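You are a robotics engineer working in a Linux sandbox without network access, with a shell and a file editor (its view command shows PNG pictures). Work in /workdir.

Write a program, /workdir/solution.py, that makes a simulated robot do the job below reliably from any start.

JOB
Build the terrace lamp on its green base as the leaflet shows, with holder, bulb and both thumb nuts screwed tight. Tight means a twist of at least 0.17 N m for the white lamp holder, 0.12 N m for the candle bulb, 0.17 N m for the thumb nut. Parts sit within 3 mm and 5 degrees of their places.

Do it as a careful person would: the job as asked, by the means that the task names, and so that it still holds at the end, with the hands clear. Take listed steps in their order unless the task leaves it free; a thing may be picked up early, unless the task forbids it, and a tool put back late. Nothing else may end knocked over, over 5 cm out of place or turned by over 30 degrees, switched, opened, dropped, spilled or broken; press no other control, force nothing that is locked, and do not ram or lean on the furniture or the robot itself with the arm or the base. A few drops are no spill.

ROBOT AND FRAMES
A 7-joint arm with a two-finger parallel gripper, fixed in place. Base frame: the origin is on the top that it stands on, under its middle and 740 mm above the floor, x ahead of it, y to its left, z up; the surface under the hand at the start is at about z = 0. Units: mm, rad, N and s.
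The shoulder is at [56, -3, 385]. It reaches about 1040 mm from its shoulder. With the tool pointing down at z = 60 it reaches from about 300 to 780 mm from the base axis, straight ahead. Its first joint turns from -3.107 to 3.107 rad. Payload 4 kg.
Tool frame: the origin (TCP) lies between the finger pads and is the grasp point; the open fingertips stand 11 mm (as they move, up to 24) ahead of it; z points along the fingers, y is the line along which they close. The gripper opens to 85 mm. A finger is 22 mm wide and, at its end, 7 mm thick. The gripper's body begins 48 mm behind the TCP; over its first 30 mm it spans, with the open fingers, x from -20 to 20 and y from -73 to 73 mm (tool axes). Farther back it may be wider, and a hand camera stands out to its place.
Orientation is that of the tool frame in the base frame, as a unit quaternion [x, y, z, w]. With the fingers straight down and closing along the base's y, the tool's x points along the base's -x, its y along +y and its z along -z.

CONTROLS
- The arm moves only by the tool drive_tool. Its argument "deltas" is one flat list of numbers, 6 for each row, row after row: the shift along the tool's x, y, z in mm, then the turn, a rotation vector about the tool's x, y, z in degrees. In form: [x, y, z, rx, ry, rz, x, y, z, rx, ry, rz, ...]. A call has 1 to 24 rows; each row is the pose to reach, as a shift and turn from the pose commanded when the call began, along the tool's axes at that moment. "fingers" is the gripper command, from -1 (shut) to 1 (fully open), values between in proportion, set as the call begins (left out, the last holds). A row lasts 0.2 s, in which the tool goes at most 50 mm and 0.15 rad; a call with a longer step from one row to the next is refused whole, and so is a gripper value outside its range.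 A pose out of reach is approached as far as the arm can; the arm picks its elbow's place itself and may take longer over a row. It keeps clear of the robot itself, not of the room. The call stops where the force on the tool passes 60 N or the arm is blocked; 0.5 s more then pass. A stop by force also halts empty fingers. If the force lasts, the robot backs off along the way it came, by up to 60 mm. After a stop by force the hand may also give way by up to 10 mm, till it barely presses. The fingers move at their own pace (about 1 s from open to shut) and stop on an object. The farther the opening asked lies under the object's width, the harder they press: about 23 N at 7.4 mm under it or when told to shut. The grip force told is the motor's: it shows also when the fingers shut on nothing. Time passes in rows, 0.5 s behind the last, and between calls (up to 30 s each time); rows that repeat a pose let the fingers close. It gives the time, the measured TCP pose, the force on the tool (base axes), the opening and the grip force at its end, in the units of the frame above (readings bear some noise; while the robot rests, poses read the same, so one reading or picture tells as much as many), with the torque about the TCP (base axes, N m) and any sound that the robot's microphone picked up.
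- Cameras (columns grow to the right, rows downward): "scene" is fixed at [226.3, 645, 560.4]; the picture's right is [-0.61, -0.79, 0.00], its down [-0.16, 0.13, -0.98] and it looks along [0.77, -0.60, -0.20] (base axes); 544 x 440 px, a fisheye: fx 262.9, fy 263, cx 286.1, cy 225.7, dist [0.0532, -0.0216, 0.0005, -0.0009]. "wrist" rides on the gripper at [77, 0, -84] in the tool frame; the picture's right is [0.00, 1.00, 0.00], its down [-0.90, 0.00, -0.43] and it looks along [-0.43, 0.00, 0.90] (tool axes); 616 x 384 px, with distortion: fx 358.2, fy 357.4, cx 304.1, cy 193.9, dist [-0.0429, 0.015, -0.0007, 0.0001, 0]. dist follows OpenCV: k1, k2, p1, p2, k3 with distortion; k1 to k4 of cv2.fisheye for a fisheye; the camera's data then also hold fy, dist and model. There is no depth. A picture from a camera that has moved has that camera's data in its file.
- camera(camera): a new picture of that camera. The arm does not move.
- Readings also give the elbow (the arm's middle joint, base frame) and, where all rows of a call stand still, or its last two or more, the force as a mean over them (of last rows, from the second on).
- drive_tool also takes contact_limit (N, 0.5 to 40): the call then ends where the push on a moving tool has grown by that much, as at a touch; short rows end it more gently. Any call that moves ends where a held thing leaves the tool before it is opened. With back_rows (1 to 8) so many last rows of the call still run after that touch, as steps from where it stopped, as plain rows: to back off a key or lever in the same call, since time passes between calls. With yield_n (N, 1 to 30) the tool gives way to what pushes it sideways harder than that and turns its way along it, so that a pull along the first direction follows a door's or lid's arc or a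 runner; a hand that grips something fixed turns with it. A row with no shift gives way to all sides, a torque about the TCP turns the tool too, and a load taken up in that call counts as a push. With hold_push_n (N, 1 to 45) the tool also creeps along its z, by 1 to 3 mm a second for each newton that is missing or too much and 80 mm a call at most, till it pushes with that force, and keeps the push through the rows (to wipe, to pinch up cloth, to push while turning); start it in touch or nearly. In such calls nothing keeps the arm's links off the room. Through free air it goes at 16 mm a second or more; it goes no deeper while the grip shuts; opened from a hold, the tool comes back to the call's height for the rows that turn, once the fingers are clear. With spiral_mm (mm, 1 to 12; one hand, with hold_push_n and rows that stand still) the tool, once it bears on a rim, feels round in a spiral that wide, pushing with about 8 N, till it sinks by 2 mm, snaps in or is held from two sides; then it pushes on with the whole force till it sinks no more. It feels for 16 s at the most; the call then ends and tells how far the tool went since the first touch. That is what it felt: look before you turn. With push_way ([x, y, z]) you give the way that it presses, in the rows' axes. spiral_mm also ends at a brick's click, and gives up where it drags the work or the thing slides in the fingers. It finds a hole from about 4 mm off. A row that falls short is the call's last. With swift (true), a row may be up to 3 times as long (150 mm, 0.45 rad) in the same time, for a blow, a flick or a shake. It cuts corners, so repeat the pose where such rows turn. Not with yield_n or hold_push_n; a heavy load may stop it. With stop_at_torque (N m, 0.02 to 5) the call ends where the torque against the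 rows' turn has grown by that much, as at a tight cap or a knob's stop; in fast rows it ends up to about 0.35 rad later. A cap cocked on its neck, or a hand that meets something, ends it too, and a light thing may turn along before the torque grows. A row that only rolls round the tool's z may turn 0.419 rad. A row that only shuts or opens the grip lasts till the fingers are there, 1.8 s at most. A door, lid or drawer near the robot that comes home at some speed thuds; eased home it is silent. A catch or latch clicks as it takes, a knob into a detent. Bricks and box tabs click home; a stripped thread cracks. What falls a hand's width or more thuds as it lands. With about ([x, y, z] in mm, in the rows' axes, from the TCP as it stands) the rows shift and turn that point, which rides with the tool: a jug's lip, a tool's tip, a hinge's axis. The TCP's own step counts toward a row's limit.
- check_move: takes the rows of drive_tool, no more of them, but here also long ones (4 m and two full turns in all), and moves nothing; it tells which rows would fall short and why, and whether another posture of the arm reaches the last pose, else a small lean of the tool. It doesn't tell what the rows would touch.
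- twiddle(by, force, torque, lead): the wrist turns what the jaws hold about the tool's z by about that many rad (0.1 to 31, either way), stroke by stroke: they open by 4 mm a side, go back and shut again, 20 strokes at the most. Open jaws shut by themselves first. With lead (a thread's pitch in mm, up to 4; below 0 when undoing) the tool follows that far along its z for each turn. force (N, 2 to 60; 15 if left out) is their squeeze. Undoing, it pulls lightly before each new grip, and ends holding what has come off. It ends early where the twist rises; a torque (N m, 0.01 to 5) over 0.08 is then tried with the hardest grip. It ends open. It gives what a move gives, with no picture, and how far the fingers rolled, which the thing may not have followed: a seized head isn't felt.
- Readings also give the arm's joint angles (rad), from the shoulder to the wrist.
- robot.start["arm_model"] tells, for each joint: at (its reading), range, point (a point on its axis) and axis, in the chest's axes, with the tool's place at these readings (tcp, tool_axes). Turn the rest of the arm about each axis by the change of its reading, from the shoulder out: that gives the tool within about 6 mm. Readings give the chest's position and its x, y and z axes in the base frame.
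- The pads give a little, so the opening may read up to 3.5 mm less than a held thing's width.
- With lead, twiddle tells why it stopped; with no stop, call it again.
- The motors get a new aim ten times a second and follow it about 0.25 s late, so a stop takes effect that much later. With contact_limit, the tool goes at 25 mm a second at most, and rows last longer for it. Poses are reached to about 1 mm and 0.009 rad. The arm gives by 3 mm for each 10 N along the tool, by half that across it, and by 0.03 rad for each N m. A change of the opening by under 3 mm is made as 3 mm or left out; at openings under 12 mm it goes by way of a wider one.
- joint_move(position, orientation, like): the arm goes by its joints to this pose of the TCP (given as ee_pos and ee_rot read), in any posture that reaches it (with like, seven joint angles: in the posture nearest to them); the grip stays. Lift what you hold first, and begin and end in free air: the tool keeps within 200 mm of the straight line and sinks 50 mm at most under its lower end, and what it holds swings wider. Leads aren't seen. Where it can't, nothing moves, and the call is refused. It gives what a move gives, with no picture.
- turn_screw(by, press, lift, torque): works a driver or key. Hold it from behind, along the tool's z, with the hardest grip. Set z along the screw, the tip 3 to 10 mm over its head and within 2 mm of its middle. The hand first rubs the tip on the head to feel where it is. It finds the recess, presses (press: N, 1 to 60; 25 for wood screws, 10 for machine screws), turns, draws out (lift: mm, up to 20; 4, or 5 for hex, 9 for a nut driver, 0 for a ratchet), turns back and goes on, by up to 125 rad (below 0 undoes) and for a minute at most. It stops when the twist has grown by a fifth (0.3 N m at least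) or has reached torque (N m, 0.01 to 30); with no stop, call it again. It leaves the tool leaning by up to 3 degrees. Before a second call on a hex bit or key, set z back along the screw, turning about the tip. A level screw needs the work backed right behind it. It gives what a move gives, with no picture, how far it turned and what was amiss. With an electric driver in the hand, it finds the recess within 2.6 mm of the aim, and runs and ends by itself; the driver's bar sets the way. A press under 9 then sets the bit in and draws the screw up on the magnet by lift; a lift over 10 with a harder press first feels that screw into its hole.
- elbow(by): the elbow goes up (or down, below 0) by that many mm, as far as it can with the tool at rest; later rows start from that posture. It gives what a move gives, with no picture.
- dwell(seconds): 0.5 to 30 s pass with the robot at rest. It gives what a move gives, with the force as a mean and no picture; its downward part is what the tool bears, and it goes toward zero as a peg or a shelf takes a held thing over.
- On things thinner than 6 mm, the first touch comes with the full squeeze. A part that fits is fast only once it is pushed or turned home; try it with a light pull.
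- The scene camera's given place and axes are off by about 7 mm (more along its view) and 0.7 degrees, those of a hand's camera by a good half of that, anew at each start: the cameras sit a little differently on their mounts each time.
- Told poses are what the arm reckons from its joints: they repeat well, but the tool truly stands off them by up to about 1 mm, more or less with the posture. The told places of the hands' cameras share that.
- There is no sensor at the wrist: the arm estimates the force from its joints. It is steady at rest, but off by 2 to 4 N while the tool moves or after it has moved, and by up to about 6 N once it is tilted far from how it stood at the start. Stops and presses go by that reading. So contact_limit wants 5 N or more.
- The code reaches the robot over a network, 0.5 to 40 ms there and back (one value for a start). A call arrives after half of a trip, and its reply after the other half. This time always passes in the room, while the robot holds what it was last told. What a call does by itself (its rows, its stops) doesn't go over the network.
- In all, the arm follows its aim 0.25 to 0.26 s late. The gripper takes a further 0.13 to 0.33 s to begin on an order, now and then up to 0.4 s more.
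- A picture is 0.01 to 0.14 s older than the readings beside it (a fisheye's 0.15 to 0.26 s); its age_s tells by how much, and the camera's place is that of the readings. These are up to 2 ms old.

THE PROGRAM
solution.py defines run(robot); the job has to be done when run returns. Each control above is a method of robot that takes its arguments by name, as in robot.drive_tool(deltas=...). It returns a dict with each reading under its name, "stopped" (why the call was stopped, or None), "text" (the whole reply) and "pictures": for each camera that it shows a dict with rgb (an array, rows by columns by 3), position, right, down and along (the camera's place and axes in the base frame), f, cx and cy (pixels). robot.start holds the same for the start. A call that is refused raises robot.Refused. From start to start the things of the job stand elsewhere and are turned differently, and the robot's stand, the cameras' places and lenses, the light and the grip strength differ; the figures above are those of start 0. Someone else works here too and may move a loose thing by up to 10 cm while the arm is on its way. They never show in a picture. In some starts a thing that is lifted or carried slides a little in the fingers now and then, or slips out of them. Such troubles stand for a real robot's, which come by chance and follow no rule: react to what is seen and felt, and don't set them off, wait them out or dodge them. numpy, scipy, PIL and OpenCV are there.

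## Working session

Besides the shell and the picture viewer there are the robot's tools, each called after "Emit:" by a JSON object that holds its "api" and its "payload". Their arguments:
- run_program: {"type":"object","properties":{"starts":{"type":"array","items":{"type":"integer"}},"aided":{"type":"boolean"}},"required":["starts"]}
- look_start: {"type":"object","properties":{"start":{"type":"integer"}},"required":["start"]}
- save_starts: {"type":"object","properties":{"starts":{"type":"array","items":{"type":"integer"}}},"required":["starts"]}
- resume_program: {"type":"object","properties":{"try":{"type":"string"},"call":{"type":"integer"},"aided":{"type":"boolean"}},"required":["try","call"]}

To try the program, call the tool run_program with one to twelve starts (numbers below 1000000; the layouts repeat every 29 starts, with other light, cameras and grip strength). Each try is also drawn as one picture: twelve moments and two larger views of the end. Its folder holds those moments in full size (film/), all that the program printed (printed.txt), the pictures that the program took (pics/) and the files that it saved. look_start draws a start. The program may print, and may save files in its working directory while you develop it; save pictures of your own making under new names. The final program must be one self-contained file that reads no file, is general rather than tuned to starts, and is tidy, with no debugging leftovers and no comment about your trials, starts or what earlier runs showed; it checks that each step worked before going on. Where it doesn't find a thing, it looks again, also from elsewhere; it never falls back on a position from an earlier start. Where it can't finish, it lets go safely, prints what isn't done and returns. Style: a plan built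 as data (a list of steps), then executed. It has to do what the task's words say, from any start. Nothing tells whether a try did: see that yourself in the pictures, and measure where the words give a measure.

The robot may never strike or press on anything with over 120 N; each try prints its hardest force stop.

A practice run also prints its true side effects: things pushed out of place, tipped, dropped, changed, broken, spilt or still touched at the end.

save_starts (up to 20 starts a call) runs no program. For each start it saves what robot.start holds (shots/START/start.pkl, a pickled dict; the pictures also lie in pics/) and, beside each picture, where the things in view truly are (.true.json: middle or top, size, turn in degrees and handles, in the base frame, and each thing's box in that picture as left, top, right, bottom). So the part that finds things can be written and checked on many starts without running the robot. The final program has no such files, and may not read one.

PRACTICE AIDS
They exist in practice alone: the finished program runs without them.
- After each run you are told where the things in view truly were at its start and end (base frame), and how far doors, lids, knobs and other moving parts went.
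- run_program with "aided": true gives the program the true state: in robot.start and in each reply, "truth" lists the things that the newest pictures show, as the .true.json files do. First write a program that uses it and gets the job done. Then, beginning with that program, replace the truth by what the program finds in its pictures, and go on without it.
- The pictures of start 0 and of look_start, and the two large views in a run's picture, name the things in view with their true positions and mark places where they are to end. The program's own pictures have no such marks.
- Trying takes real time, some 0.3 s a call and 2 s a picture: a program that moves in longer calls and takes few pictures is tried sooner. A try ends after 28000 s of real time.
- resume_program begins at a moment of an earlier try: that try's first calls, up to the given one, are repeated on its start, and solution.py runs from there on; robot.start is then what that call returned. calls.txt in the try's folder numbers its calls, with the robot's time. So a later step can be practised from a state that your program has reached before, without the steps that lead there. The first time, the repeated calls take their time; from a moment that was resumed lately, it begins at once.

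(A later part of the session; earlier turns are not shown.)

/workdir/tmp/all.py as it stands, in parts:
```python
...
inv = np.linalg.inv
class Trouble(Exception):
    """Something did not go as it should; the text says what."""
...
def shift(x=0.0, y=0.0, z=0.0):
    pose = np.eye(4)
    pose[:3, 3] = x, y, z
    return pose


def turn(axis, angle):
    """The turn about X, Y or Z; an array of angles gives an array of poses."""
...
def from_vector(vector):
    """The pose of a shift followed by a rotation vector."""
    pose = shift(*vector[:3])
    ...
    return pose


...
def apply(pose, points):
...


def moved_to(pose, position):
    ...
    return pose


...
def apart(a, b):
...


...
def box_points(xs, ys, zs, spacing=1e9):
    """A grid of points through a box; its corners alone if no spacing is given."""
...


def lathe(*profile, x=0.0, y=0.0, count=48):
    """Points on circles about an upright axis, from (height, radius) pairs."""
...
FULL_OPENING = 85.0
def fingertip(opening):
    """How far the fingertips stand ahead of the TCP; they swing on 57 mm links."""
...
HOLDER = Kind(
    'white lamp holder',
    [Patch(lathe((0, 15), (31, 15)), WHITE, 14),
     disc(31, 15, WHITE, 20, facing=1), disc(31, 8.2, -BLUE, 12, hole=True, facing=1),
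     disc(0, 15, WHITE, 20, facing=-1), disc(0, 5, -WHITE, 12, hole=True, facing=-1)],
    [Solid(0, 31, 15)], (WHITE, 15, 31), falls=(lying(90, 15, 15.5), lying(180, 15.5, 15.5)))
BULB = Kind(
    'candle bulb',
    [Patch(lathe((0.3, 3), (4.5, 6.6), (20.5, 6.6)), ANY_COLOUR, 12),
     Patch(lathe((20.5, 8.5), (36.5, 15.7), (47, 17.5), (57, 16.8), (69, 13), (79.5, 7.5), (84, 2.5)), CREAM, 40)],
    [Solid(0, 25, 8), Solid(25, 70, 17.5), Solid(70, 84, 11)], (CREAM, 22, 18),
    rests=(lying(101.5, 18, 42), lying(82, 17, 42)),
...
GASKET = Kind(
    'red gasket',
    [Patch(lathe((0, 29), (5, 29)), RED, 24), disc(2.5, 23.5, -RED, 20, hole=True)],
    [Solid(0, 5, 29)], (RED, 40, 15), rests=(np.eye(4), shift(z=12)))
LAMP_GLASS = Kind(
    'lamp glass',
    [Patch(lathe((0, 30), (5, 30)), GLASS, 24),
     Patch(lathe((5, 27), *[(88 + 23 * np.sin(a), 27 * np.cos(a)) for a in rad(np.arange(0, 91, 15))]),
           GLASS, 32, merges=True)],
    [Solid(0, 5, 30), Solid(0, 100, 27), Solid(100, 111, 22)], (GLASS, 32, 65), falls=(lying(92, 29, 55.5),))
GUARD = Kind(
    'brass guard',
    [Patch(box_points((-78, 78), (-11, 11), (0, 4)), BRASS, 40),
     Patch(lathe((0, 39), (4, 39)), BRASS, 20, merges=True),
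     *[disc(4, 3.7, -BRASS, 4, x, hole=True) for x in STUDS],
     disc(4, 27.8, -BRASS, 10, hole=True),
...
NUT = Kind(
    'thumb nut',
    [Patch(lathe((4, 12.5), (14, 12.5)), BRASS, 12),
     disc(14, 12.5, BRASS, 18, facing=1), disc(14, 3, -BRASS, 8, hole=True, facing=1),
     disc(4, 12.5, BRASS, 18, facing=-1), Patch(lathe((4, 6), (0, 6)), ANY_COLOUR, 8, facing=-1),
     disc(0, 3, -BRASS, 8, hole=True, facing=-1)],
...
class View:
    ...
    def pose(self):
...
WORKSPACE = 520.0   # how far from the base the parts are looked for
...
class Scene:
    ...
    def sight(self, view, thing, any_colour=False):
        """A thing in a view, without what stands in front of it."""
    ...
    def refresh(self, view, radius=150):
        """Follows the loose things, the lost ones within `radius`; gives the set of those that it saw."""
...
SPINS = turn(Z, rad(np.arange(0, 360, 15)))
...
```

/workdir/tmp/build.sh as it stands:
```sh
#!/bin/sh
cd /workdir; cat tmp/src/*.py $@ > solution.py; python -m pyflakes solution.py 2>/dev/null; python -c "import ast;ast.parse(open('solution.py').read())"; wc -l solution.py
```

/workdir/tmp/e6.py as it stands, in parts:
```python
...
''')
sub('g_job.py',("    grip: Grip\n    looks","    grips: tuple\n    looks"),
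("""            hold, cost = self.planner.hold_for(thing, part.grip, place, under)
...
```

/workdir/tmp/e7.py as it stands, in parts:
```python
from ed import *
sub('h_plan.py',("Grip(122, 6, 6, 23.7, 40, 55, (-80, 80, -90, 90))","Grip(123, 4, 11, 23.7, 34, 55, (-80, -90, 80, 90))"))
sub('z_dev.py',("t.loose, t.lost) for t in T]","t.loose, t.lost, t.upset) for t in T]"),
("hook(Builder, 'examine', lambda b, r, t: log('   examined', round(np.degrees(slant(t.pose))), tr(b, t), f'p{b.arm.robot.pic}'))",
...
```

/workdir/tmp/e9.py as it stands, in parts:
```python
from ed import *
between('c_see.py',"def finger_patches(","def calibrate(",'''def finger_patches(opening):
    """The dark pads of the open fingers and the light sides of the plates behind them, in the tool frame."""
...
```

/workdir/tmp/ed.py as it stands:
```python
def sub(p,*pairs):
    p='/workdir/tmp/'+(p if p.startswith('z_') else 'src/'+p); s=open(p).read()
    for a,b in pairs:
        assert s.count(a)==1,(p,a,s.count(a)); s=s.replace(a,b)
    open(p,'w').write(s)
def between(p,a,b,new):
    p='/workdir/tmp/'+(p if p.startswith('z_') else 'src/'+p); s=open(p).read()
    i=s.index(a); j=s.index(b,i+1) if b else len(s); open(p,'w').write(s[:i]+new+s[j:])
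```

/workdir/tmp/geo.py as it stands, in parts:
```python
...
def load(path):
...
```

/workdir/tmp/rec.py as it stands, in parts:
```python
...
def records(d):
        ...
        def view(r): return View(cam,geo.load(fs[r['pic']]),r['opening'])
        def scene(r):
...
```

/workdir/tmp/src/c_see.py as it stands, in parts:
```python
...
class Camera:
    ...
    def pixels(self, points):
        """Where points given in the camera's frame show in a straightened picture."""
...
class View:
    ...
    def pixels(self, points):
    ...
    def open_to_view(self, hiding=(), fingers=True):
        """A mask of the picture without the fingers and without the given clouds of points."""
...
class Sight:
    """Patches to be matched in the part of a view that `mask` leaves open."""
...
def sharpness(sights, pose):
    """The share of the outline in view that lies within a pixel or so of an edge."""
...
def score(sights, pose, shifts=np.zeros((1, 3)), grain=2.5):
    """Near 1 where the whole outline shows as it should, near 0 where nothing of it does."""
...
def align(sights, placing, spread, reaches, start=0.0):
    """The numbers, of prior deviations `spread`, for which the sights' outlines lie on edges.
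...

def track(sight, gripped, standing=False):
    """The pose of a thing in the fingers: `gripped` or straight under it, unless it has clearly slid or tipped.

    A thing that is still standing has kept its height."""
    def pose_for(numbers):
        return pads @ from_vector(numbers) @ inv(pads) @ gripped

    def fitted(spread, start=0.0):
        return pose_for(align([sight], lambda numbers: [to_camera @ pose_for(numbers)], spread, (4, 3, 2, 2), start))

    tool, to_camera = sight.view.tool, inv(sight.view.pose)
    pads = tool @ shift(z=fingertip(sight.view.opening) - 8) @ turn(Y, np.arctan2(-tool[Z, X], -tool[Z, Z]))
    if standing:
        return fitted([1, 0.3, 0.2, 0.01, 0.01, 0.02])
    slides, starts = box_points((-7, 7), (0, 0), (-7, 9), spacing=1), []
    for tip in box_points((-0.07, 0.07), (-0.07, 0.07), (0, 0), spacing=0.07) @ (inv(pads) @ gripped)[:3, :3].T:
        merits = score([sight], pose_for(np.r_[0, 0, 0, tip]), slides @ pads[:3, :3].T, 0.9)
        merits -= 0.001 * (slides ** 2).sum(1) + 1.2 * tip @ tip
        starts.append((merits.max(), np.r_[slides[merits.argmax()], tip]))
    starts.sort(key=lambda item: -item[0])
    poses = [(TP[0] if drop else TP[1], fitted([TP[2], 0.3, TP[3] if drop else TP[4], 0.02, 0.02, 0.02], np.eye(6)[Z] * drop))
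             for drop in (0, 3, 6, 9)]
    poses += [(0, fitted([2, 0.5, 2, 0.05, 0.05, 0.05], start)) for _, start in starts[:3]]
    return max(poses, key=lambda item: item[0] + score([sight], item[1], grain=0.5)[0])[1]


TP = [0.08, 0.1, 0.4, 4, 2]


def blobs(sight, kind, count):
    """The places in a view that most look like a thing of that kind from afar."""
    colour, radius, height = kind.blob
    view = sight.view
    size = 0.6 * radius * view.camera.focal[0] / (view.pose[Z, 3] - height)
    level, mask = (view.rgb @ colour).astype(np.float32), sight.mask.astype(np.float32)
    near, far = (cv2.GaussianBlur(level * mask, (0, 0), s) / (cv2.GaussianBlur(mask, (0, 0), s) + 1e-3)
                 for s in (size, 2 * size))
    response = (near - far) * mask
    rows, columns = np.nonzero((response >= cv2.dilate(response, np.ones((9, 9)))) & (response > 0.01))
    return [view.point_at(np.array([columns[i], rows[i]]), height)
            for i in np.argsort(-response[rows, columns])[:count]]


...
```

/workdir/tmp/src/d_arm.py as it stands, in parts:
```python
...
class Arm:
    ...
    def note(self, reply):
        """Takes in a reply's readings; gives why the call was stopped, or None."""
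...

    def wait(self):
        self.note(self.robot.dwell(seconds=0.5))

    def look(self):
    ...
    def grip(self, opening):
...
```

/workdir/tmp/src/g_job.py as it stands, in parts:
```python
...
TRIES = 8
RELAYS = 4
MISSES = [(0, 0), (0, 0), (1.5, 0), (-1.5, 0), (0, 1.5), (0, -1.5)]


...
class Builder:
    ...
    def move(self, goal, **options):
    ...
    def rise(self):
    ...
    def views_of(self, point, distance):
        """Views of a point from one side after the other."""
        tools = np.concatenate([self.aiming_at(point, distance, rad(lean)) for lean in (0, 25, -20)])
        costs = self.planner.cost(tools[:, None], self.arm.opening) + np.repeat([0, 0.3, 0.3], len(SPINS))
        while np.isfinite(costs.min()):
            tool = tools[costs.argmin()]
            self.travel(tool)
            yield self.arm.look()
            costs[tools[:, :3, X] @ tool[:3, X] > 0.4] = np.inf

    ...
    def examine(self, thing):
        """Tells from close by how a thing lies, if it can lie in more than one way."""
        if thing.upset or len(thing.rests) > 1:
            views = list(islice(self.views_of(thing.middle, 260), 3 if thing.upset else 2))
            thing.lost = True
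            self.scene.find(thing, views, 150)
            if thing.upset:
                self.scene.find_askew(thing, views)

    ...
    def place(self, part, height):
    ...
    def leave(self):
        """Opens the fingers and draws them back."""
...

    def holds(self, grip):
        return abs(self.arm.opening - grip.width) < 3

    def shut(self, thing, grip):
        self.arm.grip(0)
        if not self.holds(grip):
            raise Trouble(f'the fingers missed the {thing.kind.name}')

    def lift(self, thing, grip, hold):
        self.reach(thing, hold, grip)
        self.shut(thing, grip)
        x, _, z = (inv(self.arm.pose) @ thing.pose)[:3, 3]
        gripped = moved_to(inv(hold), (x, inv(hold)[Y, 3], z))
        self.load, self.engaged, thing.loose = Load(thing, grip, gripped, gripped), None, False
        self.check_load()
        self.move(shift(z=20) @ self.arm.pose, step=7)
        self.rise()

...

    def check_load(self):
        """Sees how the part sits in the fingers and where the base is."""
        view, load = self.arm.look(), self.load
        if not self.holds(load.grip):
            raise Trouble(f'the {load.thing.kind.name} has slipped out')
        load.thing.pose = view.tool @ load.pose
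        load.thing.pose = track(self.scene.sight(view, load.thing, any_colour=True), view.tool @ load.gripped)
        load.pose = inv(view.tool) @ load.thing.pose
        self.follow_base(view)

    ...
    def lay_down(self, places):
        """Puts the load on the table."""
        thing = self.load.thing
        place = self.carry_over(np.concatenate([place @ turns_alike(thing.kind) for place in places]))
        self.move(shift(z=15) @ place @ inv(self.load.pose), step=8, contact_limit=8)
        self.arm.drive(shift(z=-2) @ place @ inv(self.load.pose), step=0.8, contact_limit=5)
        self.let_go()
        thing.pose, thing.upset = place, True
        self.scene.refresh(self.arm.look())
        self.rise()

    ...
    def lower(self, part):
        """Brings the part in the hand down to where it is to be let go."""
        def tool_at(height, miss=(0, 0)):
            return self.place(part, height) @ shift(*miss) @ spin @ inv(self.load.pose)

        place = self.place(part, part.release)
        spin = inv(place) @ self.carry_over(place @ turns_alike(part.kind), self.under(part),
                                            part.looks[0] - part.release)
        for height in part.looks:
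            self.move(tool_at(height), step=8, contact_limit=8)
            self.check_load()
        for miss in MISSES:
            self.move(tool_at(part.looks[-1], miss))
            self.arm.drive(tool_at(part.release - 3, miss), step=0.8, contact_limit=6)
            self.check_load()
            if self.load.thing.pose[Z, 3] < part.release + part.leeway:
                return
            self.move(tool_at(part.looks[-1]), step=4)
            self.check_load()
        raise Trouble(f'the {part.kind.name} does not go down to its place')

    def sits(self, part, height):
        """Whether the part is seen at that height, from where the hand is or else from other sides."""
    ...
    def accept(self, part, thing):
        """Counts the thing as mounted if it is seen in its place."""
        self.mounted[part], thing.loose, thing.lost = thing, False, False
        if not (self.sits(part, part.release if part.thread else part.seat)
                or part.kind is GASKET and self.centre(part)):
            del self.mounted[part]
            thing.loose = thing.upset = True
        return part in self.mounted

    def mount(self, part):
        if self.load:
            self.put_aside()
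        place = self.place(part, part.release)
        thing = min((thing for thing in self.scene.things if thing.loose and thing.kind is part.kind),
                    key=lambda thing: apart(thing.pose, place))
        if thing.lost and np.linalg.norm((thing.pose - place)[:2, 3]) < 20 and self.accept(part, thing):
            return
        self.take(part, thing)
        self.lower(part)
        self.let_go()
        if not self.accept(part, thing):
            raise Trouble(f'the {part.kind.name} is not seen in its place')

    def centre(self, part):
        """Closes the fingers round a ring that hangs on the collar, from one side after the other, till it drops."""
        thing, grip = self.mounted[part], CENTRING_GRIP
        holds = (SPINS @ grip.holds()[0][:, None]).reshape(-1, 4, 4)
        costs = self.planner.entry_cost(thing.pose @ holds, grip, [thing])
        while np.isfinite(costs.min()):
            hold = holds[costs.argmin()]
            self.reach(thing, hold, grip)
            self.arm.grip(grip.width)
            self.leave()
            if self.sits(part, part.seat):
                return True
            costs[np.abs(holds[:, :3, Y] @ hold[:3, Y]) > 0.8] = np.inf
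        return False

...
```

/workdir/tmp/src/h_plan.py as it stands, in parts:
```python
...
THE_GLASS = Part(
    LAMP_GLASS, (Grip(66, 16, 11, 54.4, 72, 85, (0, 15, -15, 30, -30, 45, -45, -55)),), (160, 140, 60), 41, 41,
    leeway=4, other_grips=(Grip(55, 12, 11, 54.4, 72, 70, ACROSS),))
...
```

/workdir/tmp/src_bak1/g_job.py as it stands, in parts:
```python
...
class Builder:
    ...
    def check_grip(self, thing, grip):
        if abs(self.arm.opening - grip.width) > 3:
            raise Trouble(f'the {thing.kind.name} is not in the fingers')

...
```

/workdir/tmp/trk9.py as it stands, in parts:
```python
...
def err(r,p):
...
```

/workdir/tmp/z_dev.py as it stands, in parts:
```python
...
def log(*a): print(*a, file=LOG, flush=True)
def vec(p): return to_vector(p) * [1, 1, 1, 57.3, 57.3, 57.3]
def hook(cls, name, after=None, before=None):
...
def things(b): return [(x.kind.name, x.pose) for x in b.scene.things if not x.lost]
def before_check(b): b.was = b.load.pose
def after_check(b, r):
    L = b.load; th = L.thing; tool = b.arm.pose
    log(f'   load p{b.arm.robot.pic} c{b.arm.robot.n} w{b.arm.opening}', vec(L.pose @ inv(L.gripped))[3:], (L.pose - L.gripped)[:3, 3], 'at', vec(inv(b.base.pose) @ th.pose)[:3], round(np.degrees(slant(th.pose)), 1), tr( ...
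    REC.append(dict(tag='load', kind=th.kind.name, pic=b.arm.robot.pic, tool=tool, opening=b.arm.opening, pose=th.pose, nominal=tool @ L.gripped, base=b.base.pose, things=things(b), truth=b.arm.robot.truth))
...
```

View /workdir/tmp/a.png

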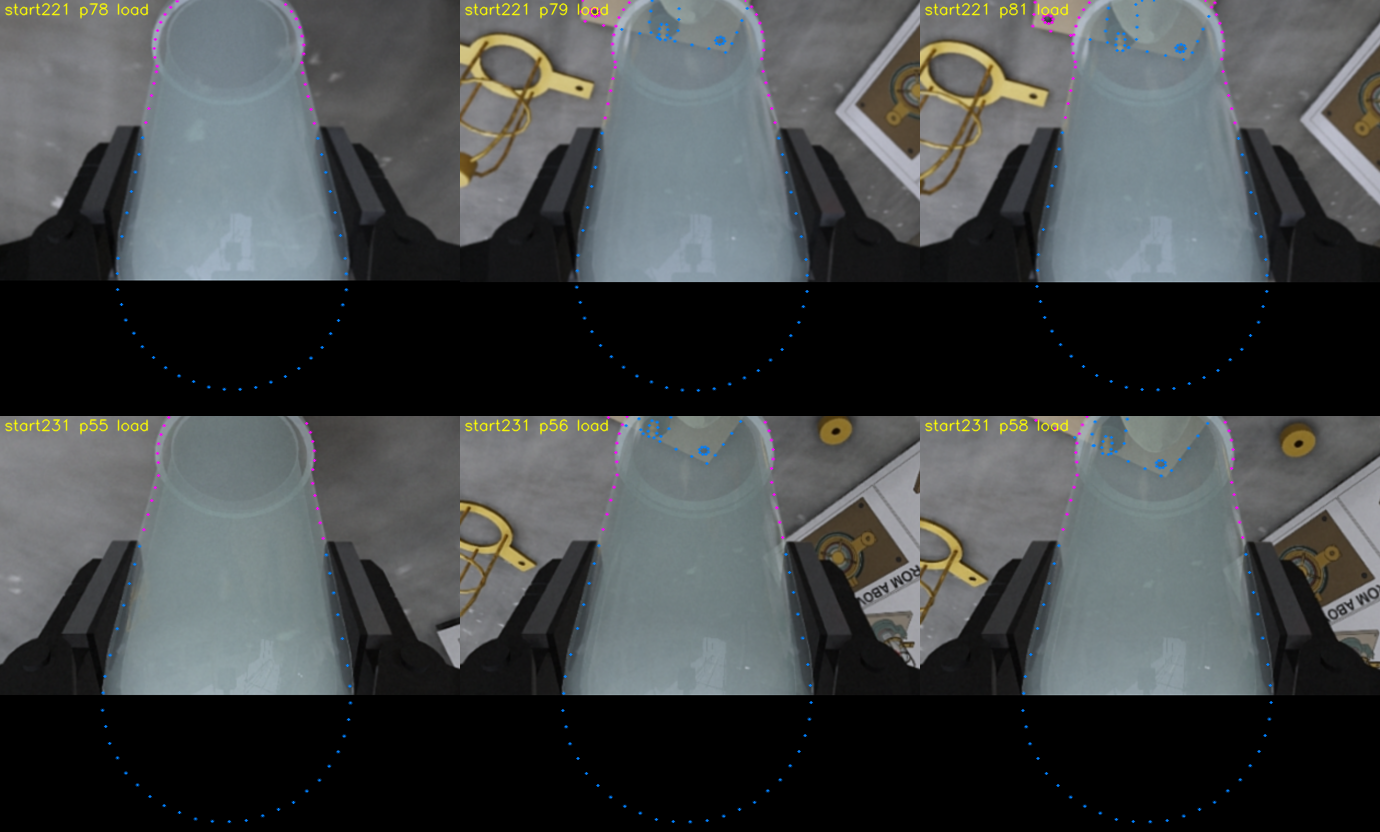

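```bash
cd /workdir/tmp; cat > e10.py <<'F'
from ed import *
between('c_see.py',"def track(","def blobs(",'''def track(sight, gripped, standing=False):
    """The pose of a thing in the fingers: close to `gripped`, unless it has clearly sunk, slid or tipped.

    A thing that is still standing has kept its height."""
    def pose_for(numbers):
        return pads @ from_vector(numbers) @ inv(pads) @ gripped

    def fitted(spread, mean=0.0, start=0.0):
        return pose_for(mean + align([sight], lambda numbers: [to_camera @ pose_for(mean + numbers)],
                                     spread, (4, 3, 2, 2), start))

    tool, to_camera = sight.view.tool, inv(sight.view.pose)
    pads = tool @ shift(z=fingertip(sight.view.opening) - 8) @ turn(Y, np.arctan2(-tool[Z, X], -tool[Z, Z]))
    if standing:
        return fitted([1, 0.3, 0.2, 0.01, 0.01, 0.02])
    slides, starts = box_points((-7, 7), (0, 0), (-7, 9), spacing=1), []
    for tip in box_points((-0.07, 0.07), (-0.07, 0.07), (0, 0), spacing=0.07) @ (inv(pads) @ gripped)[:3, :3].T:
        merits = score([sight], pose_for(np.r_[0, 0, 0, tip]), slides @ pads[:3, :3].T, 0.9)
        merits -= 0.001 * (slides ** 2).sum(1) + 1.2 * tip @ tip
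        starts.append((merits.max(), np.r_[slides[merits.argmax()], tip]))
    starts.sort(key=lambda item: -item[0])
    poses = [(0.1, fitted([0.8, 0.3, 0.8, 0.02, 0.02, 0.02]))]
    poses += [(0.07, fitted([0.4, 0.3, 1.2, 0.02, 0.02, 0.02], np.eye(6)[Z] * drop)) for drop in (3, 5.5, 8)]
    poses += [(0.0, fitted([2, 0.5, 2, 0.05, 0.05, 0.05], start=start)) for _, start in starts[:3]]
    TP[:] = [p for _, p in poses]
    return max(poses, key=lambda item: item[0] + score([sight], item[1], grain=0.5)[0])[1]


TP = []


''')
sub('h_plan.py',("(0, 15, -15, 30, -30, 45, -45, -55)","(20, 10, 30, 0, 45, -15, -30, -45, -55)"))
F
python e10.py; cat > trk11.py <<'F'
import sys; sys.argv.insert(1,'[]')
exec(open('trk9.py').read()); OUT=[]
for S in D:
    r,s=S[0]; g=inv(s.view.tool)@track(s,r['nominal'],True)
    for r,s in S[1:]:
        track(s,s.view.tool@g); E=[err(r,p) for p in TP]
        if E[0] is None or E[0][2]>30 or r['run']=='048_start225' and r['kind']==BULB.name: continue
        OUT.append((f"{r['run'][1:3]}/{r['run'][9:]} {r['kind'].split()[-1]}{r['pic']}",r['kind'].split()[-1],np.array(E),np.array([[score([s],p,grain=.5)[0],score([s],p,grain=.25)[0],sharpness([s],p)] for p in TP]),err(r,r['nominal'])))
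pickle.dump(OUT,open(f'trk11_{sys.argv[2]}.pkl','wb'))
F
export OMP_NUM_THREADS=1; timeout 570 python trk11.py 050 & timeout 570 python trk11.py 048_start20 048_start22 048_start23; wait; cat > trk12.py <<'F'
import pickle,glob,numpy as np
np.set_printoptions(precision=2,suppress=True,linewidth=200)
O=sum([pickle.load(open(f,'rb')) for f in glob.glob('trk11_*.pkl')],[])
for n,k,E,S,nom in O:
    if np.hypot(*nom[:2])>3: print(n,np.round(nom,1),'H0',E[0].round(1),'drop',E[1+S[1:4,2].argmax()].round(1),S[1:4].max(0)-S[0],'wide',E[4+S[4:,2].argmax()].round(1),S[4:].max(0)-S[0])
for k in ('holder','bulb','gasket','glass','guard','nut'):
    A=np.array([np.r_[S[1:4].max(0)-S[0],S[4:].max(0)-S[0]] for n,kk,E,S,nom in O if kk==k and np.hypot(*nom[:2])<2.2]); print(k,len(A),np.percentile(A,90,axis=0),A.max(0),np.sqrt(np.mean([E[0]**2 for n,kk,E,S,nom in O if kk==k and np.hypot(*nom[:2])<2.2],0)))
F
python trk12.py
```

```text
50/209 nut74 [3.3 0.2 0.3] H0 [ 1.4 -0.9  0.9] drop [ 2.3 -1.5  0.8] [-0.01 -0.01 -0.08] wide [ 0.9 -0.5  0.5] [0.01 0.01 0.06]
50/209 nut75 [3.  0.2 0.3] H0 [ 1.2 -0.8  1. ] drop [ 2.  -1.5  0.8] [-0.02 -0.02 -0.06] wide [ 0.6 -0.5  0.3] [0.01 0.01 0.1 ]
50/209 nut76 [ 3.5 -0.   0.5] H0 [ 1.7 -1.   0.4] drop [ 2.5 -1.6  0.6] [-0.   -0.   -0.04] wide [ 1.  -0.7  0.9] [0.03 0.03 0.11]
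50/209 nut77 [3.6 0.6 0.6] H0 [ 1.9 -0.4  0.1] drop [ 2.6 -1.   0.1] [-0.01 -0.   -0.04] wide [ 1.7 -0.3  0.5] [0.   0.01 0.08]
50/221 holder15 [0.7 3.2 0.3] H0 [0.4 3.2 0.3] drop [0.4 0.1 0.3] [0.34 0.34 0.31] wide [1.2 1.4 0.1] [0.35 0.35 0.37]
50/221 holder16 [0.8 3.9 0.2] H0 [1.3 3.  0.3] drop [0.2 0.7 0.3] [0.04 0.04 0.12] wide [1.  1.9 0.2] [0.05 0.05 0.19]
50/221 holder17 [1.5 3.  0.5] H0 [0.7 1.9 0.4] drop [ 0.7 -0.   0.4] [0.01 0.01 0.04] wide [0.5 1.2 0.6] [0.01 0.01 0.14]
50/221 holder18 [1.4 4.  0.4] H0 [0.6 4.  0.4] drop [0.6 0.5 0.4] [0.44 0.44 0.43] wide [0.6 1.8 0.3] [0.45 0.45 0.53]
50/225 guard57 [1.4 7.3 0.7] H0 [1.1 7.1 0. ] drop [ 1.1 -0.2  0.3] [0.1  0.1  0.32] wide [2.3 4.2 0.8] [0.05 0.05 0.17]
50/225 guard58 [0.8 7.1 0.6] H0 [0.5 6.9 0.4] drop [ 0.7 -0.4  0.4] [0.11 0.11 0.36] wide [1.7 4.3 1.4] [0.06 0.06 0.19]
50/225 guard59 [0.9 6.8 0.6] H0 [0.7 6.8 0.4] drop [ 0.8 -0.9  0.2] [0.1  0.1  0.31] wide [2.2 4.4 1.4] [0.11 0.11 0.21]
50/225 guard60 [0.9 6.8 0.6] H0 [0.7 6.6 0.5] drop [ 0.8 -0.8  0.2] [0.05 0.05 0.26] wide [2.  4.4 1.4] [0.05 0.05 0.17]
50/231 nut75 [3.1 0.3 0.3] H0 [ 1.8 -0.4  0.8] drop [ 2.5 -0.9  0.9] [-0.   -0.   -0.03] wide [ 1.2 -0.1  0.8] [0.01 0.01 0.07]
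50/231 nut76 [ 3.1 -0.   0.3] H0 [ 1.9 -0.8  0.4] drop [ 2.5 -1.3  0.5] [-0.01 -0.01 -0.04] wide [ 1.6 -0.6  0.6] [0.   0.   0.04]
48/209 bulb28 [ 5.  -2.8  5.3] H0 [ 5.2 -4.3  5. ] drop [ 5.2 -6.4  5. ] [ 0.01  0.01 -0.06] wide [ 5.2 -1.1  0.9] [0.19 0.19 0.21]
48/209 bulb29 [ 4.3 -2.6  4.6] H0 [ 4.7 -3.8  4.1] drop [ 4.7 -6.2  4.6] [ 0.    0.   -0.04] wide [ 4.7 -1.   0.9] [0.2  0.2  0.26]
48/209 bulb30 [ 5.4 -1.9  3.1] H0 [ 5.7 -3.3  2.6] drop [ 5.7 -5.4  3.3] [ 0.03  0.04 -0.02] wide [ 5.9 -0.4  1.5] [0.19 0.19 0.23]
48/209 bulb31 [ 5.1 -2.4  1.6] H0 [ 5.3 -3.6  1.3] drop [ 5.4 -6.   1.6] [-0.02 -0.02 -0.07] wide [ 5.6 -0.9  3.2] [0.13 0.12 0.2 ]
48/209 guard59 [0.2 3.1 0.2] H0 [0.2 2.9 0.1] drop [ 0.4 -3.1  0.3] [0.01 0.01 0.15] wide [0.7 1.  0.8] [0.05 0.05 0.15]
48/209 guard61 [0.4 3.4 0.6] H0 [0.4 3.4 0.4] drop [0.5 0.2 0.8] [0.02 0.02 0.2 ] wide [0.5 0.9 0.8] [0.06 0.06 0.17]
48/221 holder15 [1.3 3.2 0.2] H0 [0.1 3.1 0.1] drop [0.1 0.  0.2] [0.32 0.32 0.26] wide [0.9 1.3 0.4] [0.33 0.33 0.33]
48/221 holder16 [1.  3.5 0.3] H0 [1.6 2.6 0.6] drop [0.5 0.3 0.5] [0.05 0.05 0.13] wide [1.3 1.5 0.2] [0.05 0.05 0.21]
48/221 holder17 [1.  3.8 0.3] H0 [1.7 2.7 0.4] drop [0.5 0.7 0.5] [0.   0.01 0.07] wide [1.4 1.9 0.2] [0.01 0.01 0.18]
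48/221 holder18 [1.8 4.6 0.3] H0 [1.2 4.8 0.4] drop [0.5 0.4 0.4] [0.43 0.43 0.37] wide [0.9 1.9 0.6] [0.44 0.44 0.53]
48/229 gasket54 [ 2.4 -1.9  0.4] H0 [ 2.  -0.8  0.8] drop [ 2.5 -4.4  0. ] [-0.3  -0.3  -0.39] wide [1.7 0.3 0.5] [0.   0.   0.17]
holder 48 [-0.13 -0.13 -0.13  0.02  0.02  0.15] [-0.02 -0.02 -0.09  0.03  0.03  0.2 ] [0.6  0.63 0.43]
bulb 35 [-0.   -0.   -0.01  0.11  0.11  0.23] [0.   0.   0.03 0.22 0.22 0.39] [1.05 0.99 1.19]
gasket 12 [-0.   -0.    0.01  0.    0.    0.15] [-0.   -0.    0.04  0.01  0.01  0.22] [0.59 0.71 0.79]
glass 36 [0.08 0.07 0.06 0.12 0.13 0.23] [0.18 0.18 0.19 0.23 0.23 0.38] [1.23 0.51 0.4 ]
guard 35 [0.01 0.01 0.01 0.01 0.01 0.03] [0.07 0.07 0.1  0.02 0.02 0.07] [0.76 0.59 0.5 ]
nut 53 [-0.   -0.   -0.12  0.01  0.01  0.08] [ 0.02  0.02 -0.04  0.25  0.25  0.41] [0.72 0.5  1.04]
```

```bash
cd /workdir/tmp; cat > e11.py <<'F'
from ed import *
sub('c_see.py',("""    poses = [(0.1, fitted([0.8, 0.3, 0.8, 0.02, 0.02, 0.02]))]
    poses += [(0.07, fitted([0.4, 0.3, 1.2, 0.02, 0.02, 0.02], np.eye(6)[Z] * drop)) for drop in (3, 5.5, 8)]
    poses += [(0.0, fitted([2, 0.5, 2, 0.05, 0.05, 0.05], start=start)) for _, start in starts[:3]]
    TP[:] = [p for _, p in poses]
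    return max(poses, key=lambda item: item[0] + score([sight], item[1], grain=0.5)[0])[1]


TP = []
""","""    poses = [(0.0, fitted([0.8, 0.3, 0.8, 0.02, 0.02, 0.02]))]
    poses += [(0.015, fitted([0.4, 0.3, 1.2, 0.02, 0.02, 0.02], np.eye(6)[Z] * drop)) for drop in (3, 5.5, 8)]
    poses += [(0.2, fitted([2, 0.5, 2, 0.05, 0.05, 0.05], start=start)) for _, start in starts[:3]]
    merits = [score([sight], pose, grain=0.5)[0] + sharpness([sight], pose) / 2 - handicap for handicap, pose in poses]
    return poses[np.argmax(merits)][1]
"""))
sub('g_job.py',
("""        self.check_load()
        self.move(shift(z=20)""","""        self.check_load(standing=True)
        self.load.gripped = self.load.pose
        self.move(shift(z=20)"""),
("def check_load(self):","def check_load(self, standing=False):"),
("track(self.scene.sight(view, load.thing, any_colour=True), view.tool @ load.gripped)","track(self.scene.sight(view, load.thing, any_colour=True), view.tool @ load.gripped, standing)"),
("MISSES = [(0, 0), (0, 0), (1.5, 0), (-1.5, 0), (0, 1.5), (0, -1.5)]",
 "MISSES = [(0, 0), (0, 0), (-1.5, 0), (1.5, 0), (0, 1.5), (0, -1.5), (-3, 0), (3, 0)]    # along and across the view"),
("""            return self.place(part, height) @ shift(*miss) @ spin @ inv(self.load.pose)
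""","""            tool = self.place(part, height) @ spin @ inv(self.load.pose)
            return shift(*miss @ np.array([np.cross((0, 0, 1), tool[:3, Y]), tool[:3, Y]])) @ tool
"""),
# examine needs views
("""            views = list(islice(self.views_of(thing.middle, 260), 3 if thing.upset else 2))
            thing.lost = True
""","""            views = list(islice(self.views_of(thing.middle, 260), 3 if thing.upset else 2))
            if not views:
                raise Trouble(f'the {thing.kind.name} is out of reach')
            thing.lost = True
"""),
("for lean in (0, 25, -20)])","for lean in (0, 25, -20, 50, 70)])"),
("np.repeat([0, 0.3, 0.3], len(SPINS))","np.repeat([0, 0.3, 0.3, 2, 3], len(SPINS))"),
("""        place = self.place(part, part.release)
        thing = min((thing for thing in self.scene.things if thing.loose and thing.kind is part.kind),
                    key=lambda thing: apart(thing.pose, place))
        if thing.lost and np.linalg.norm((thing.pose - place)[:2, 3]) < 20 and self.accept(part, thing):
            return
""","""        thing = min((thing for thing in self.scene.things if thing.loose and thing.kind is part.kind),
                    key=lambda thing: (not thing.upset, apart(thing.pose, self.place(part, part.release))))
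        if thing.lost and self.accept(part, thing):     # it has fallen into its place
            return
"""),
("""        if not (self.sits(part, part.release if part.thread else part.seat)
                or part.kind is GASKET and self.centre(part)):""","""        if not (self.sits(part, part.release if part.thread else part.seat)
                or part.kind is GASKET and self.hangs(thing) and self.centre(part)):"""),
("    def centre(self, part):",'''    def hangs(self, thing):
        """Whether the ring is round the lamp at all."""
        view = next(self.views_of(thing.middle, 260), None)
        places = blobs(Sight(view, thing.kind.patches, view.open_to_view()), thing.kind, 1) if view else []
        return any(np.linalg.norm(view.pixels(np.array([place, thing.middle])).T @ (1, -1)) < 50 for place in places)

    def centre(self, part):'''),
("""            thing = self.load.thing
            thing.loose, thing.lost, self.load = True, True, None
        if self.engaged:
            self.leave()
        self.rise()
""","""            thing, thing.pose = self.load.thing, self.arm.pose @ self.load.pose
            thing.loose, thing.lost, thing.upset, self.load = True, True, True, None
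            self.rise()
            self.arm.grip(FULL_OPENING)
            self.arm.wait(SETTLING)
            self.scene.refresh(next(self.views_of(thing.middle * (1, 1, 0), 450), None) or self.arm.look(), WORKSPACE)
        if self.engaged:
            self.leave()
        self.rise()
"""),
("RELAYS = 4\n","RELAYS = 4\nSETTLING = 8.0      # seconds for a fallen thing to stop rolling\n"))
sub('d_arm.py',("""    def wait(self):
        self.note(self.robot.dwell(seconds=0.5))""","""    def wait(self, seconds=0.5):
        self.note(self.robot.dwell(seconds=seconds))"""))
sub('z_dev.py',("def before_check(b):","def before_check(b, **k):"),("def after_check(b, r):","def after_check(b, r, **k):"))
F
python e11.py; sed -n '/def recover/,/def attempt/p' src/g_job.py
```

```text
    def recover(self):
        """Gets the hand clear, and notes a load that is no longer in it."""
        self.arm.wait()
        if self.load and not self.holds(self.load.grip):
            thing, thing.pose = self.load.thing, self.arm.pose @ self.load.pose
            thing.loose, thing.lost, thing.upset, self.load = True, True, True, None
            self.rise()
            self.arm.grip(FULL_OPENING)
            self.arm.wait(SETTLING)
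            self.scene.refresh(next(self.views_of(thing.middle * (1, 1, 0), 450), None) or self.arm.look(), WORKSPACE)
        if self.engaged:
            self.leave()
        self.rise()

    def attempt(self, action, *parts):
```

```bash
cd /workdir/tmp; cat > e12.py <<'F'
from ed import *
between('g_job.py',"    def hangs(self","    def centre(",'''    def hangs(self, thing):
        """Whether something red lies round the lamp at all."""
        view = next(self.views_of(thing.middle, 260), None) or self.arm.look()
        lamp = view.open_to_view([apply(thing.pose, lathe((0, 32), (35, 32)))], fingers=False) == 0
        red, green, _ = view.rgb[lamp].T
        return (red > 2 * green + 0.05).sum() > 150

''')
sub('g_job.py',("""        if self.load and not self.holds(self.load.grip):
            thing, thing.pose = self.load.thing, self.arm.pose @ self.load.pose
            thing.loose, thing.lost, thing.upset, self.load = True, True, True, None
            self.rise()
            self.arm.grip(FULL_OPENING)
            self.arm.wait(SETTLING)
            self.scene.refresh(next(self.views_of(thing.middle * (1, 1, 0), 450), None) or self.arm.look(), WORKSPACE)
""","""        if self.load and self.arm.opening < EMPTY:
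            self.look_after_fall()
"""),
("""        \"\"\"Gets the hand clear, and notes a load that is no longer in it.\"\"\"""","""        \"\"\"Gets the hand clear.\"\"\""""),
("    def recover(self):",'''    def look_after_fall(self):
        """Notes that the load is gone, and looks for it under the hand."""
        load, self.load = self.load, None
        load.thing.pose = self.arm.pose @ load.pose
        load.thing.loose = load.thing.lost = load.thing.upset = True
        self.rise()
        self.arm.grip(FULL_OPENING)
        self.arm.wait(SETTLING)
        for view in islice(self.views_of(load.thing.middle * (1, 1, 0), 450), 1):
            self.scene.refresh(view, WORKSPACE)

    def recover(self):'''),
("        if not self.holds(load.grip):\n","        if self.arm.opening < EMPTY:\n"),
("""    def holds(self, grip):
        return abs(self.arm.opening - grip.width) < 3

""",""),("        if not self.holds(grip):\n","        if abs(self.arm.opening - grip.width) > 3:\n"),
("SETTLING =","EMPTY = 2.0         # the opening under which the shut fingers hold nothing\nSETTLING ="))
F
python e12.py; python - <<'F'
from rec import *
for d in sorted(glob.glob('/workdir/runs/050*')+glob.glob('/workdir/runs/048_start2[02]*')):
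    R=[r for r in records(d) if r['tag']=='inspect']; out=[]
    for k in (BULB.name,GASKET.name):
        for r in [r for r in R if r['kind']==k][-1:]:
            v=r.view(); lamp=v.open_to_view([apply(r['base']@shift(z=36),lathe((0,32),(35,32)))],fingers=False)==0; a,g,_=v.rgb[lamp].T; out.append(int((a>2*g+.05).sum()))
    print(d[-3:],out,end=' ')
F
cat > z_drop.py <<'F'

# ---- deliberate drops (development only)
def forced(b, why):
    th = b.load.thing; b.arm.robot.drive_tool(deltas=[0] * 6, fingers=min(2 * (b.arm.opening + 12) / 85 - 1, 1)); b.arm.robot.drive_tool(deltas=[0] * 6, fingers=-1.0)
    log('   DROP', th.kind.name, why, 'from', vec(inv(b.base.pose) @ b.arm.pose @ b.load.pose)[:3], f'c{b.arm.robot.n}')
DROPS = {}
def plan_drops(b):
    rng = np.random.default_rng(int(b.base.pose[0, 3] * 1000) % 100000)
    for k in rng.choice(DROP_KINDS, NDROP, replace=False): DROPS[k] = rng.choice(DROP_WHEN)
def before_rise(b):
    if b.load and DROPS.get(b.load.thing.kind.name) == 'rise':
        DROPS.pop(b.load.thing.kind.name); b.move(shift(z=60) @ b.arm.pose); forced(b, 'rise')
def before_load(b, standing=False):
    k = b.load.thing.kind.name; z = (b.arm.pose @ b.load.pose)[2, 3]
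    if not standing and (DROPS.get(k) == 'above' or DROPS.get(k) == 'low' and z < 142): forced(b, DROPS.pop(k))
def before_travel(b, goal):
    if b.load and DROPS.get(b.load.thing.kind.name) == 'way':
        DROPS.pop(b.load.thing.kind.name); f = 0.35 + 0.3 * (goal[0, 3] % 1); b.move(moved_to(b.arm.pose, b.arm.pose[:3, 3] * (1 - f) + goal[:3, 3] * f)); forced(b, 'way')
hook(Builder, 'rise', before=before_rise); hook(Builder, 'check_load', before=before_load); hook(Builder, 'travel', before=before_travel)
hook(Builder, 'find_leaflet', lambda b, *a: plan_drops(b))
DROP_KINDS = [k.name for k in (HOLDER, BULB, GASKET, LAMP_GLASS, GUARD, NUT)]; NDROP = 3; DROP_WHEN = ['rise', 'rise', 'way', 'way', 'above', 'low']
F
cd ..; tmp/build.sh tmp/z_dev.py
```

```text
206 [0, 579] 208 [0, 558] 209 [0, 549] 220 [] 1689 solution.py
Traceback (most recent call last):
  File "<stdin>", line 6, in <module>
  File "/workdir/tmp/rec.py", line 11, in view
    def view(r): return View(cam,geo.load(fs[r['pic']]),r['opening'])
                                          ~~^^^^^^^^^^
IndexError: list index out of range
```

Emit:
{"api": "run_program", "payload": {"starts": [210,220,221,225,290,291,292,293,294,295], "aided": true}}

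```text
start 210: the program ran to its end; ended at 1304 s after 784 calls; force stops 0; side effects: none; picture: runs/051_start210/film.png
truly, at the start (base frame, mm): red gasket middle [640.0, -230.0, 15.0], turned 90.0 degrees; lamp glass middle [313.0, -8.0, 56.0], turned 57.0 degrees; brass guard middle [163.0, -229.0, 64.0], turned 55.0 degrees; white lamp holder middle [620.0, -92.0, 16.0], turned -176.0 degrees; candle bulb middle [780.0, -150.0, 18.0], turned 79.0 degrees; thumb nut middle [479.0, 88.0, 7.0], turned -162.0 degrees; thumb nut middle [317.0, -140.0, 7.0], turned 26.0 degrees; leaflet middle [552.0, -379.0, 133.0], turned 178.0 degrees
truly, at the end (base frame, mm): red gasket middle [461.0, -170.0, 39.0], turned 48.0 degrees; lamp glass middle [460.0, -170.0, 97.0], turned 42.0 degrees; brass guard middle [459.0, -171.0, 110.0], turned 180.0 degrees; white lamp holder middle [460.0, -170.0, 52.0], turned 175.0 degrees; candle bulb middle [460.0, -170.0, 92.0], turned -7.0 degrees; thumb nut middle [526.0, -170.0, 57.0], turned 159.0 degrees; thumb nut middle [394.0, -170.0, 57.0], turned -69.0 degrees; leaflet middle [552.0, -379.0, 133.0], turned 178.0 degrees
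The lamp is built.

start 220: the program ran to its end; ended at 1488 s after 933 calls; force stops 0; side effects: none; picture: runs/051_start220/film.png
truly, at the start (base frame, mm): red gasket middle [310.0, 180.0, 15.0], turned -90.0 degrees; lamp glass middle [381.0, 1.0, 56.0], turned -172.0 degrees; brass guard middle [809.0, 123.0, 64.0], turned -71.0 degrees; white lamp holder middle [552.0, -46.0, 16.0], turned -1.0 degrees; candle bulb middle [481.0, 259.0, 17.0], turned -123.0 degrees; thumb nut middle [592.0, 253.0, 7.0], turned 171.0 degrees; thumb nut middle [453.0, -48.0, 7.0], turned -5.0 degrees
truly, at the end (base frame, mm): red gasket middle [490.0, 119.0, 39.0], turned -87.0 degrees; lamp glass middle [490.0, 120.0, 97.0], turned -153.0 degrees; brass guard middle [489.0, 120.0, 110.0], turned 0.0 degrees; white lamp holder middle [490.0, 120.0, 52.0], turned 27.0 degrees; candle bulb middle [490.0, 120.0, 92.0], turned 176.0 degrees; thumb nut middle [556.0, 120.0, 57.0], turned -179.0 degrees; thumb nut middle [424.0, 120.0, 57.0], turned 136.0 degrees
The lamp is built.

start 221: the program ran to its end; ended at 1228 s after 756 calls; force stops 0; side effects: none; picture: runs/051_start221/film.png
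truly, at the start (base frame, mm): red gasket middle [690.0, 120.0, 15.0], turned 90.0 degrees; lamp glass middle [310.0, 46.0, 56.0], turned -144.0 degrees; brass guard middle [332.0, 305.0, 64.0], turned 83.0 degrees; white lamp holder middle [439.0, 309.0, 16.0], turned 176.0 degrees; candle bulb middle [723.0, 214.0, 18.0], turned 119.0 degrees; thumb nut middle [497.0, 353.0, 7.0], turned 99.0 degrees; thumb nut middle [509.0, 39.0, 7.0], turned 107.0 degrees
truly, at the end (base frame, mm): lamp glass middle [509.0, 180.0, 97.0], turned -144.0 degrees; brass guard middle [509.0, 180.0, 110.0], turned 0.0 degrees; white lamp holder middle [510.0, 180.0, 52.0], turned 157.0 degrees; candle bulb middle [510.0, 180.0, 92.0], turned 104.0 degrees; thumb nut middle [444.0, 180.0, 57.0], turned 159.0 degrees; thumb nut middle [576.0, 180.0, 57.0], turned 108.0 degrees
The lamp is built.

start 225: the program ran to its end; ended at 1406 s after 840 calls; force stops 0; side effects: none; picture: runs/051_start225/film.png
truly, at the start (base frame, mm): red gasket middle [360.0, 130.0, 15.0], turned -90.0 degrees; lamp glass middle [714.0, 164.0, 56.0], turned -173.0 degrees; brass guard middle [851.0, 113.0, 64.0], turned -124.0 degrees; white lamp holder middle [438.0, 192.0, 16.0], turned -53.0 degrees; candle bulb middle [689.0, 67.0, 18.0], turned 140.0 degrees; thumb nut middle [363.0, 19.0, 7.0], turned -157.0 degrees; thumb nut middle [731.0, -40.0, 7.0], turned 9.0 degrees; leaflet middle [502.0, 347.0, 133.0], turned 4.0 degrees
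truly, at the end (base frame, mm): lamp glass middle [540.0, 70.0, 97.0], turned -175.0 degrees; brass guard middle [539.0, 70.0, 110.0], turned 180.0 degrees; candle bulb middle [540.0, 70.0, 92.0], turned -59.0 degrees; thumb nut middle [474.0, 70.0, 57.0], turned -91.0 degrees; thumb nut middle [606.0, 70.0, 57.0], turned 99.0 degrees
The lamp is built.

start 290: the program ran to its end; ended at 1238 s after 724 calls; force stops 0; side effects: none; picture: runs/051_start290/film.png
truly, at the start (base frame, mm): red gasket middle [690.0, -280.0, 15.0], turned 90.0 degrees; lamp glass middle [365.0, -319.0, 56.0], turned -83.0 degrees; brass guard middle [211.0, -258.0, 64.0], turned 129.0 degrees; white lamp holder middle [563.0, -100.0, 16.0], turned -125.0 degrees; candle bulb middle [684.0, -44.0, 18.0], turned -129.0 degrees; thumb nut middle [328.0, -221.0, 7.0], turned -56.0 degrees; thumb nut middle [482.0, -96.0, 7.0], turned -131.0 degrees
truly, at the end (base frame, mm): red gasket middle [510.0, -220.0, 39.0], turned 51.0 degrees; lamp glass middle [510.0, -219.0, 97.0], turned -68.0 degrees; brass guard middle [510.0, -219.0, 110.0], turned -180.0 degrees; white lamp holder middle [510.0, -220.0, 52.0], turned -130.0 degrees; candle bulb middle [510.0, -220.0, 92.0], turned 26.0 degrees; thumb nut middle [444.0, -220.0, 57.0], turned 174.0 degrees; thumb nut middle [576.0, -220.0, 57.0], turned -142.0 degrees
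The lamp is built.

start 291: the program ran to its end; ended at 1155 s after 696 calls; force stops 0; side effects: none; picture: runs/051_start291/film.png
truly, at the start (base frame, mm): red gasket middle [290.0, -686.0, 15.0], turned 45.0 degrees; lamp glass middle [239.0, -329.0, 56.0], turned 114.0 degrees; brass guard middle [42.0, -285.0, 64.0], turned 22.0 degrees; white lamp holder middle [208.0, -678.0, 16.0], turned 120.0 degrees; candle bulb middle [464.0, -521.0, 18.0], turned -89.0 degrees; thumb nut middle [323.0, -356.0, 7.0], turned -129.0 degrees; thumb nut middle [310.0, -431.0, 7.0], turned 173.0 degrees
truly, at the end (base frame, mm): red gasket middle [205.0, -516.0, 39.0], turned 23.0 degrees; lamp glass middle [206.0, -516.0, 97.0], turned 99.0 degrees; brass guard middle [206.0, -515.0, 110.0], turned -45.0 degrees; candle bulb middle [205.0, -516.0, 92.0], turned -162.0 degrees; thumb nut middle [158.0, -470.0, 57.0], turned 71.0 degrees; thumb nut middle [252.0, -563.0, 57.0], turned -158.0 degrees
The lamp is built.

start 292: the program ran to its end; ended at 1499 s after 923 calls; force stops 0; side effects: none; picture: runs/051_start292/film.png
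truly, at the start (base frame, mm): red gasket middle [640.0, -280.0, 15.0], turned 90.0 degrees; lamp glass middle [373.0, -52.0, 56.0], turned 26.0 degrees; brass guard middle [185.0, -265.0, 64.0], turned 54.0 degrees; white lamp holder middle [832.0, -244.0, 16.0], turned 124.0 degrees; candle bulb middle [597.0, -354.0, 18.0], turned -61.0 degrees; thumb nut middle [417.0, -321.0, 7.0], turned -145.0 degrees; thumb nut middle [466.0, -326.0, 7.0], turned 14.0 degrees
truly, at the end (base frame, mm): red gasket middle [461.0, -220.0, 39.0], turned 26.0 degrees; lamp glass middle [460.0, -219.0, 97.0], turned 11.0 degrees; brass guard middle [460.0, -219.0, 110.0], turned 0.0 degrees; candle bulb middle [460.0, -220.0, 92.0], turned -171.0 degrees; thumb nut middle [394.0, -220.0, 57.0], turned 115.0 degrees; thumb nut middle [526.0, -220.0, 57.0], turned 7.0 degrees
The lamp is built.

start 293: the program ran to its end; ended at 1166 s after 705 calls; force stops 0; side effects: none; picture: runs/051_start293/film.png
truly, at the start (base frame, mm): red gasket middle [360.0, 230.0, 15.0], turned -90.0 degrees; lamp glass middle [473.0, 282.0, 56.0], turned -119.0 degrees; brass guard middle [849.0, 53.0, 64.0], turned -97.0 degrees; white lamp holder middle [661.0, -2.0, 16.0], turned -125.0 degrees; candle bulb middle [452.0, -29.0, 18.0], turned 155.0 degrees; thumb nut middle [398.0, 88.0, 7.0], turned 8.0 degrees; thumb nut middle [742.0, 177.0, 7.0], turned 168.0 degrees
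truly, at the end (base frame, mm): red gasket middle [540.0, 170.0, 39.0], turned 16.0 degrees; lamp glass middle [540.0, 169.0, 97.0], turned -135.0 degrees; brass guard middle [540.0, 170.0, 110.0], turned 0.0 degrees; white lamp holder middle [540.0, 170.0, 52.0], turned -109.0 degrees; candle bulb middle [540.0, 170.0, 92.0], turned 116.0 degrees; thumb nut middle [474.0, 170.0, 57.0], turned 141.0 degrees; thumb nut middle [606.0, 170.0, 57.0], turned -81.0 degrees
The lamp is built.

start 294: the program ran to its end; ended at 1128 s after 697 calls; force stops 0; side effects: none; picture: runs/051_start294/film.png
truly, at the start (base frame, mm): red gasket middle [310.0, 180.0, 15.0], turned -90.0 degrees; lamp glass middle [495.0, -21.0, 56.0], turned 22.0 degrees; brass guard middle [829.0, 136.0, 64.0], turned -111.0 degrees; white lamp holder middle [501.0, 270.0, 16.0], turned 91.0 degrees; candle bulb middle [352.0, -121.0, 18.0], turned 134.0 degrees; thumb nut middle [700.0, 229.0, 7.0], turned -32.0 degrees; thumb nut middle [634.0, 153.0, 7.0], turned -104.0 degrees
truly, at the end (base frame, mm): red gasket middle [490.0, 120.0, 39.0], turned -67.0 degrees; lamp glass middle [490.0, 120.0, 97.0], turned 37.0 degrees; brass guard middle [490.0, 121.0, 110.0], turned 180.0 degrees; white lamp holder middle [490.0, 120.0, 52.0], turned 82.0 degrees; candle bulb middle [490.0, 120.0, 92.0], turned 19.0 degrees; thumb nut middle [556.0, 120.0, 57.0], turned 172.0 degrees; thumb nut middle [424.0, 120.0, 57.0], turned -60.0 degrees
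The lamp is built.

start 295: the program ran to its end; ended at 1225 s after 768 calls; force stops 0; side effects: none; picture: runs/051_start295/film.png
truly, at the start (base frame, mm): red gasket middle [360.0, 330.0, 15.0], turned -90.0 degrees; lamp glass middle [648.0, 389.0, 56.0], turned 105.0 degrees; brass guard middle [734.0, 143.0, 64.0], turned -113.0 degrees; white lamp holder middle [400.0, 266.0, 16.0], turned 180.0 degrees; candle bulb middle [392.0, 390.0, 18.0], turned -118.0 degrees; thumb nut middle [741.0, 412.0, 7.0], turned -18.0 degrees; thumb nut middle [611.0, 91.0, 7.0], turned -7.0 degrees; leaflet middle [611.0, 555.0, 133.0], turned 2.0 degrees
truly, at the end (base frame, mm): red gasket middle [540.0, 270.0, 39.0], turned -50.0 degrees; lamp glass middle [540.0, 269.0, 97.0], turned 106.0 degrees; brass guard middle [540.0, 269.0, 110.0], turned 180.0 degrees; white lamp holder middle [540.0, 270.0, 52.0], turned -159.0 degrees; candle bulb middle [540.0, 270.0, 92.0], turned -140.0 degrees; thumb nut middle [474.0, 270.0, 57.0], turned -36.0 degrees; thumb nut middle [606.0, 270.0, 57.0], turned -92.0 degrees
The lamp is built.
```

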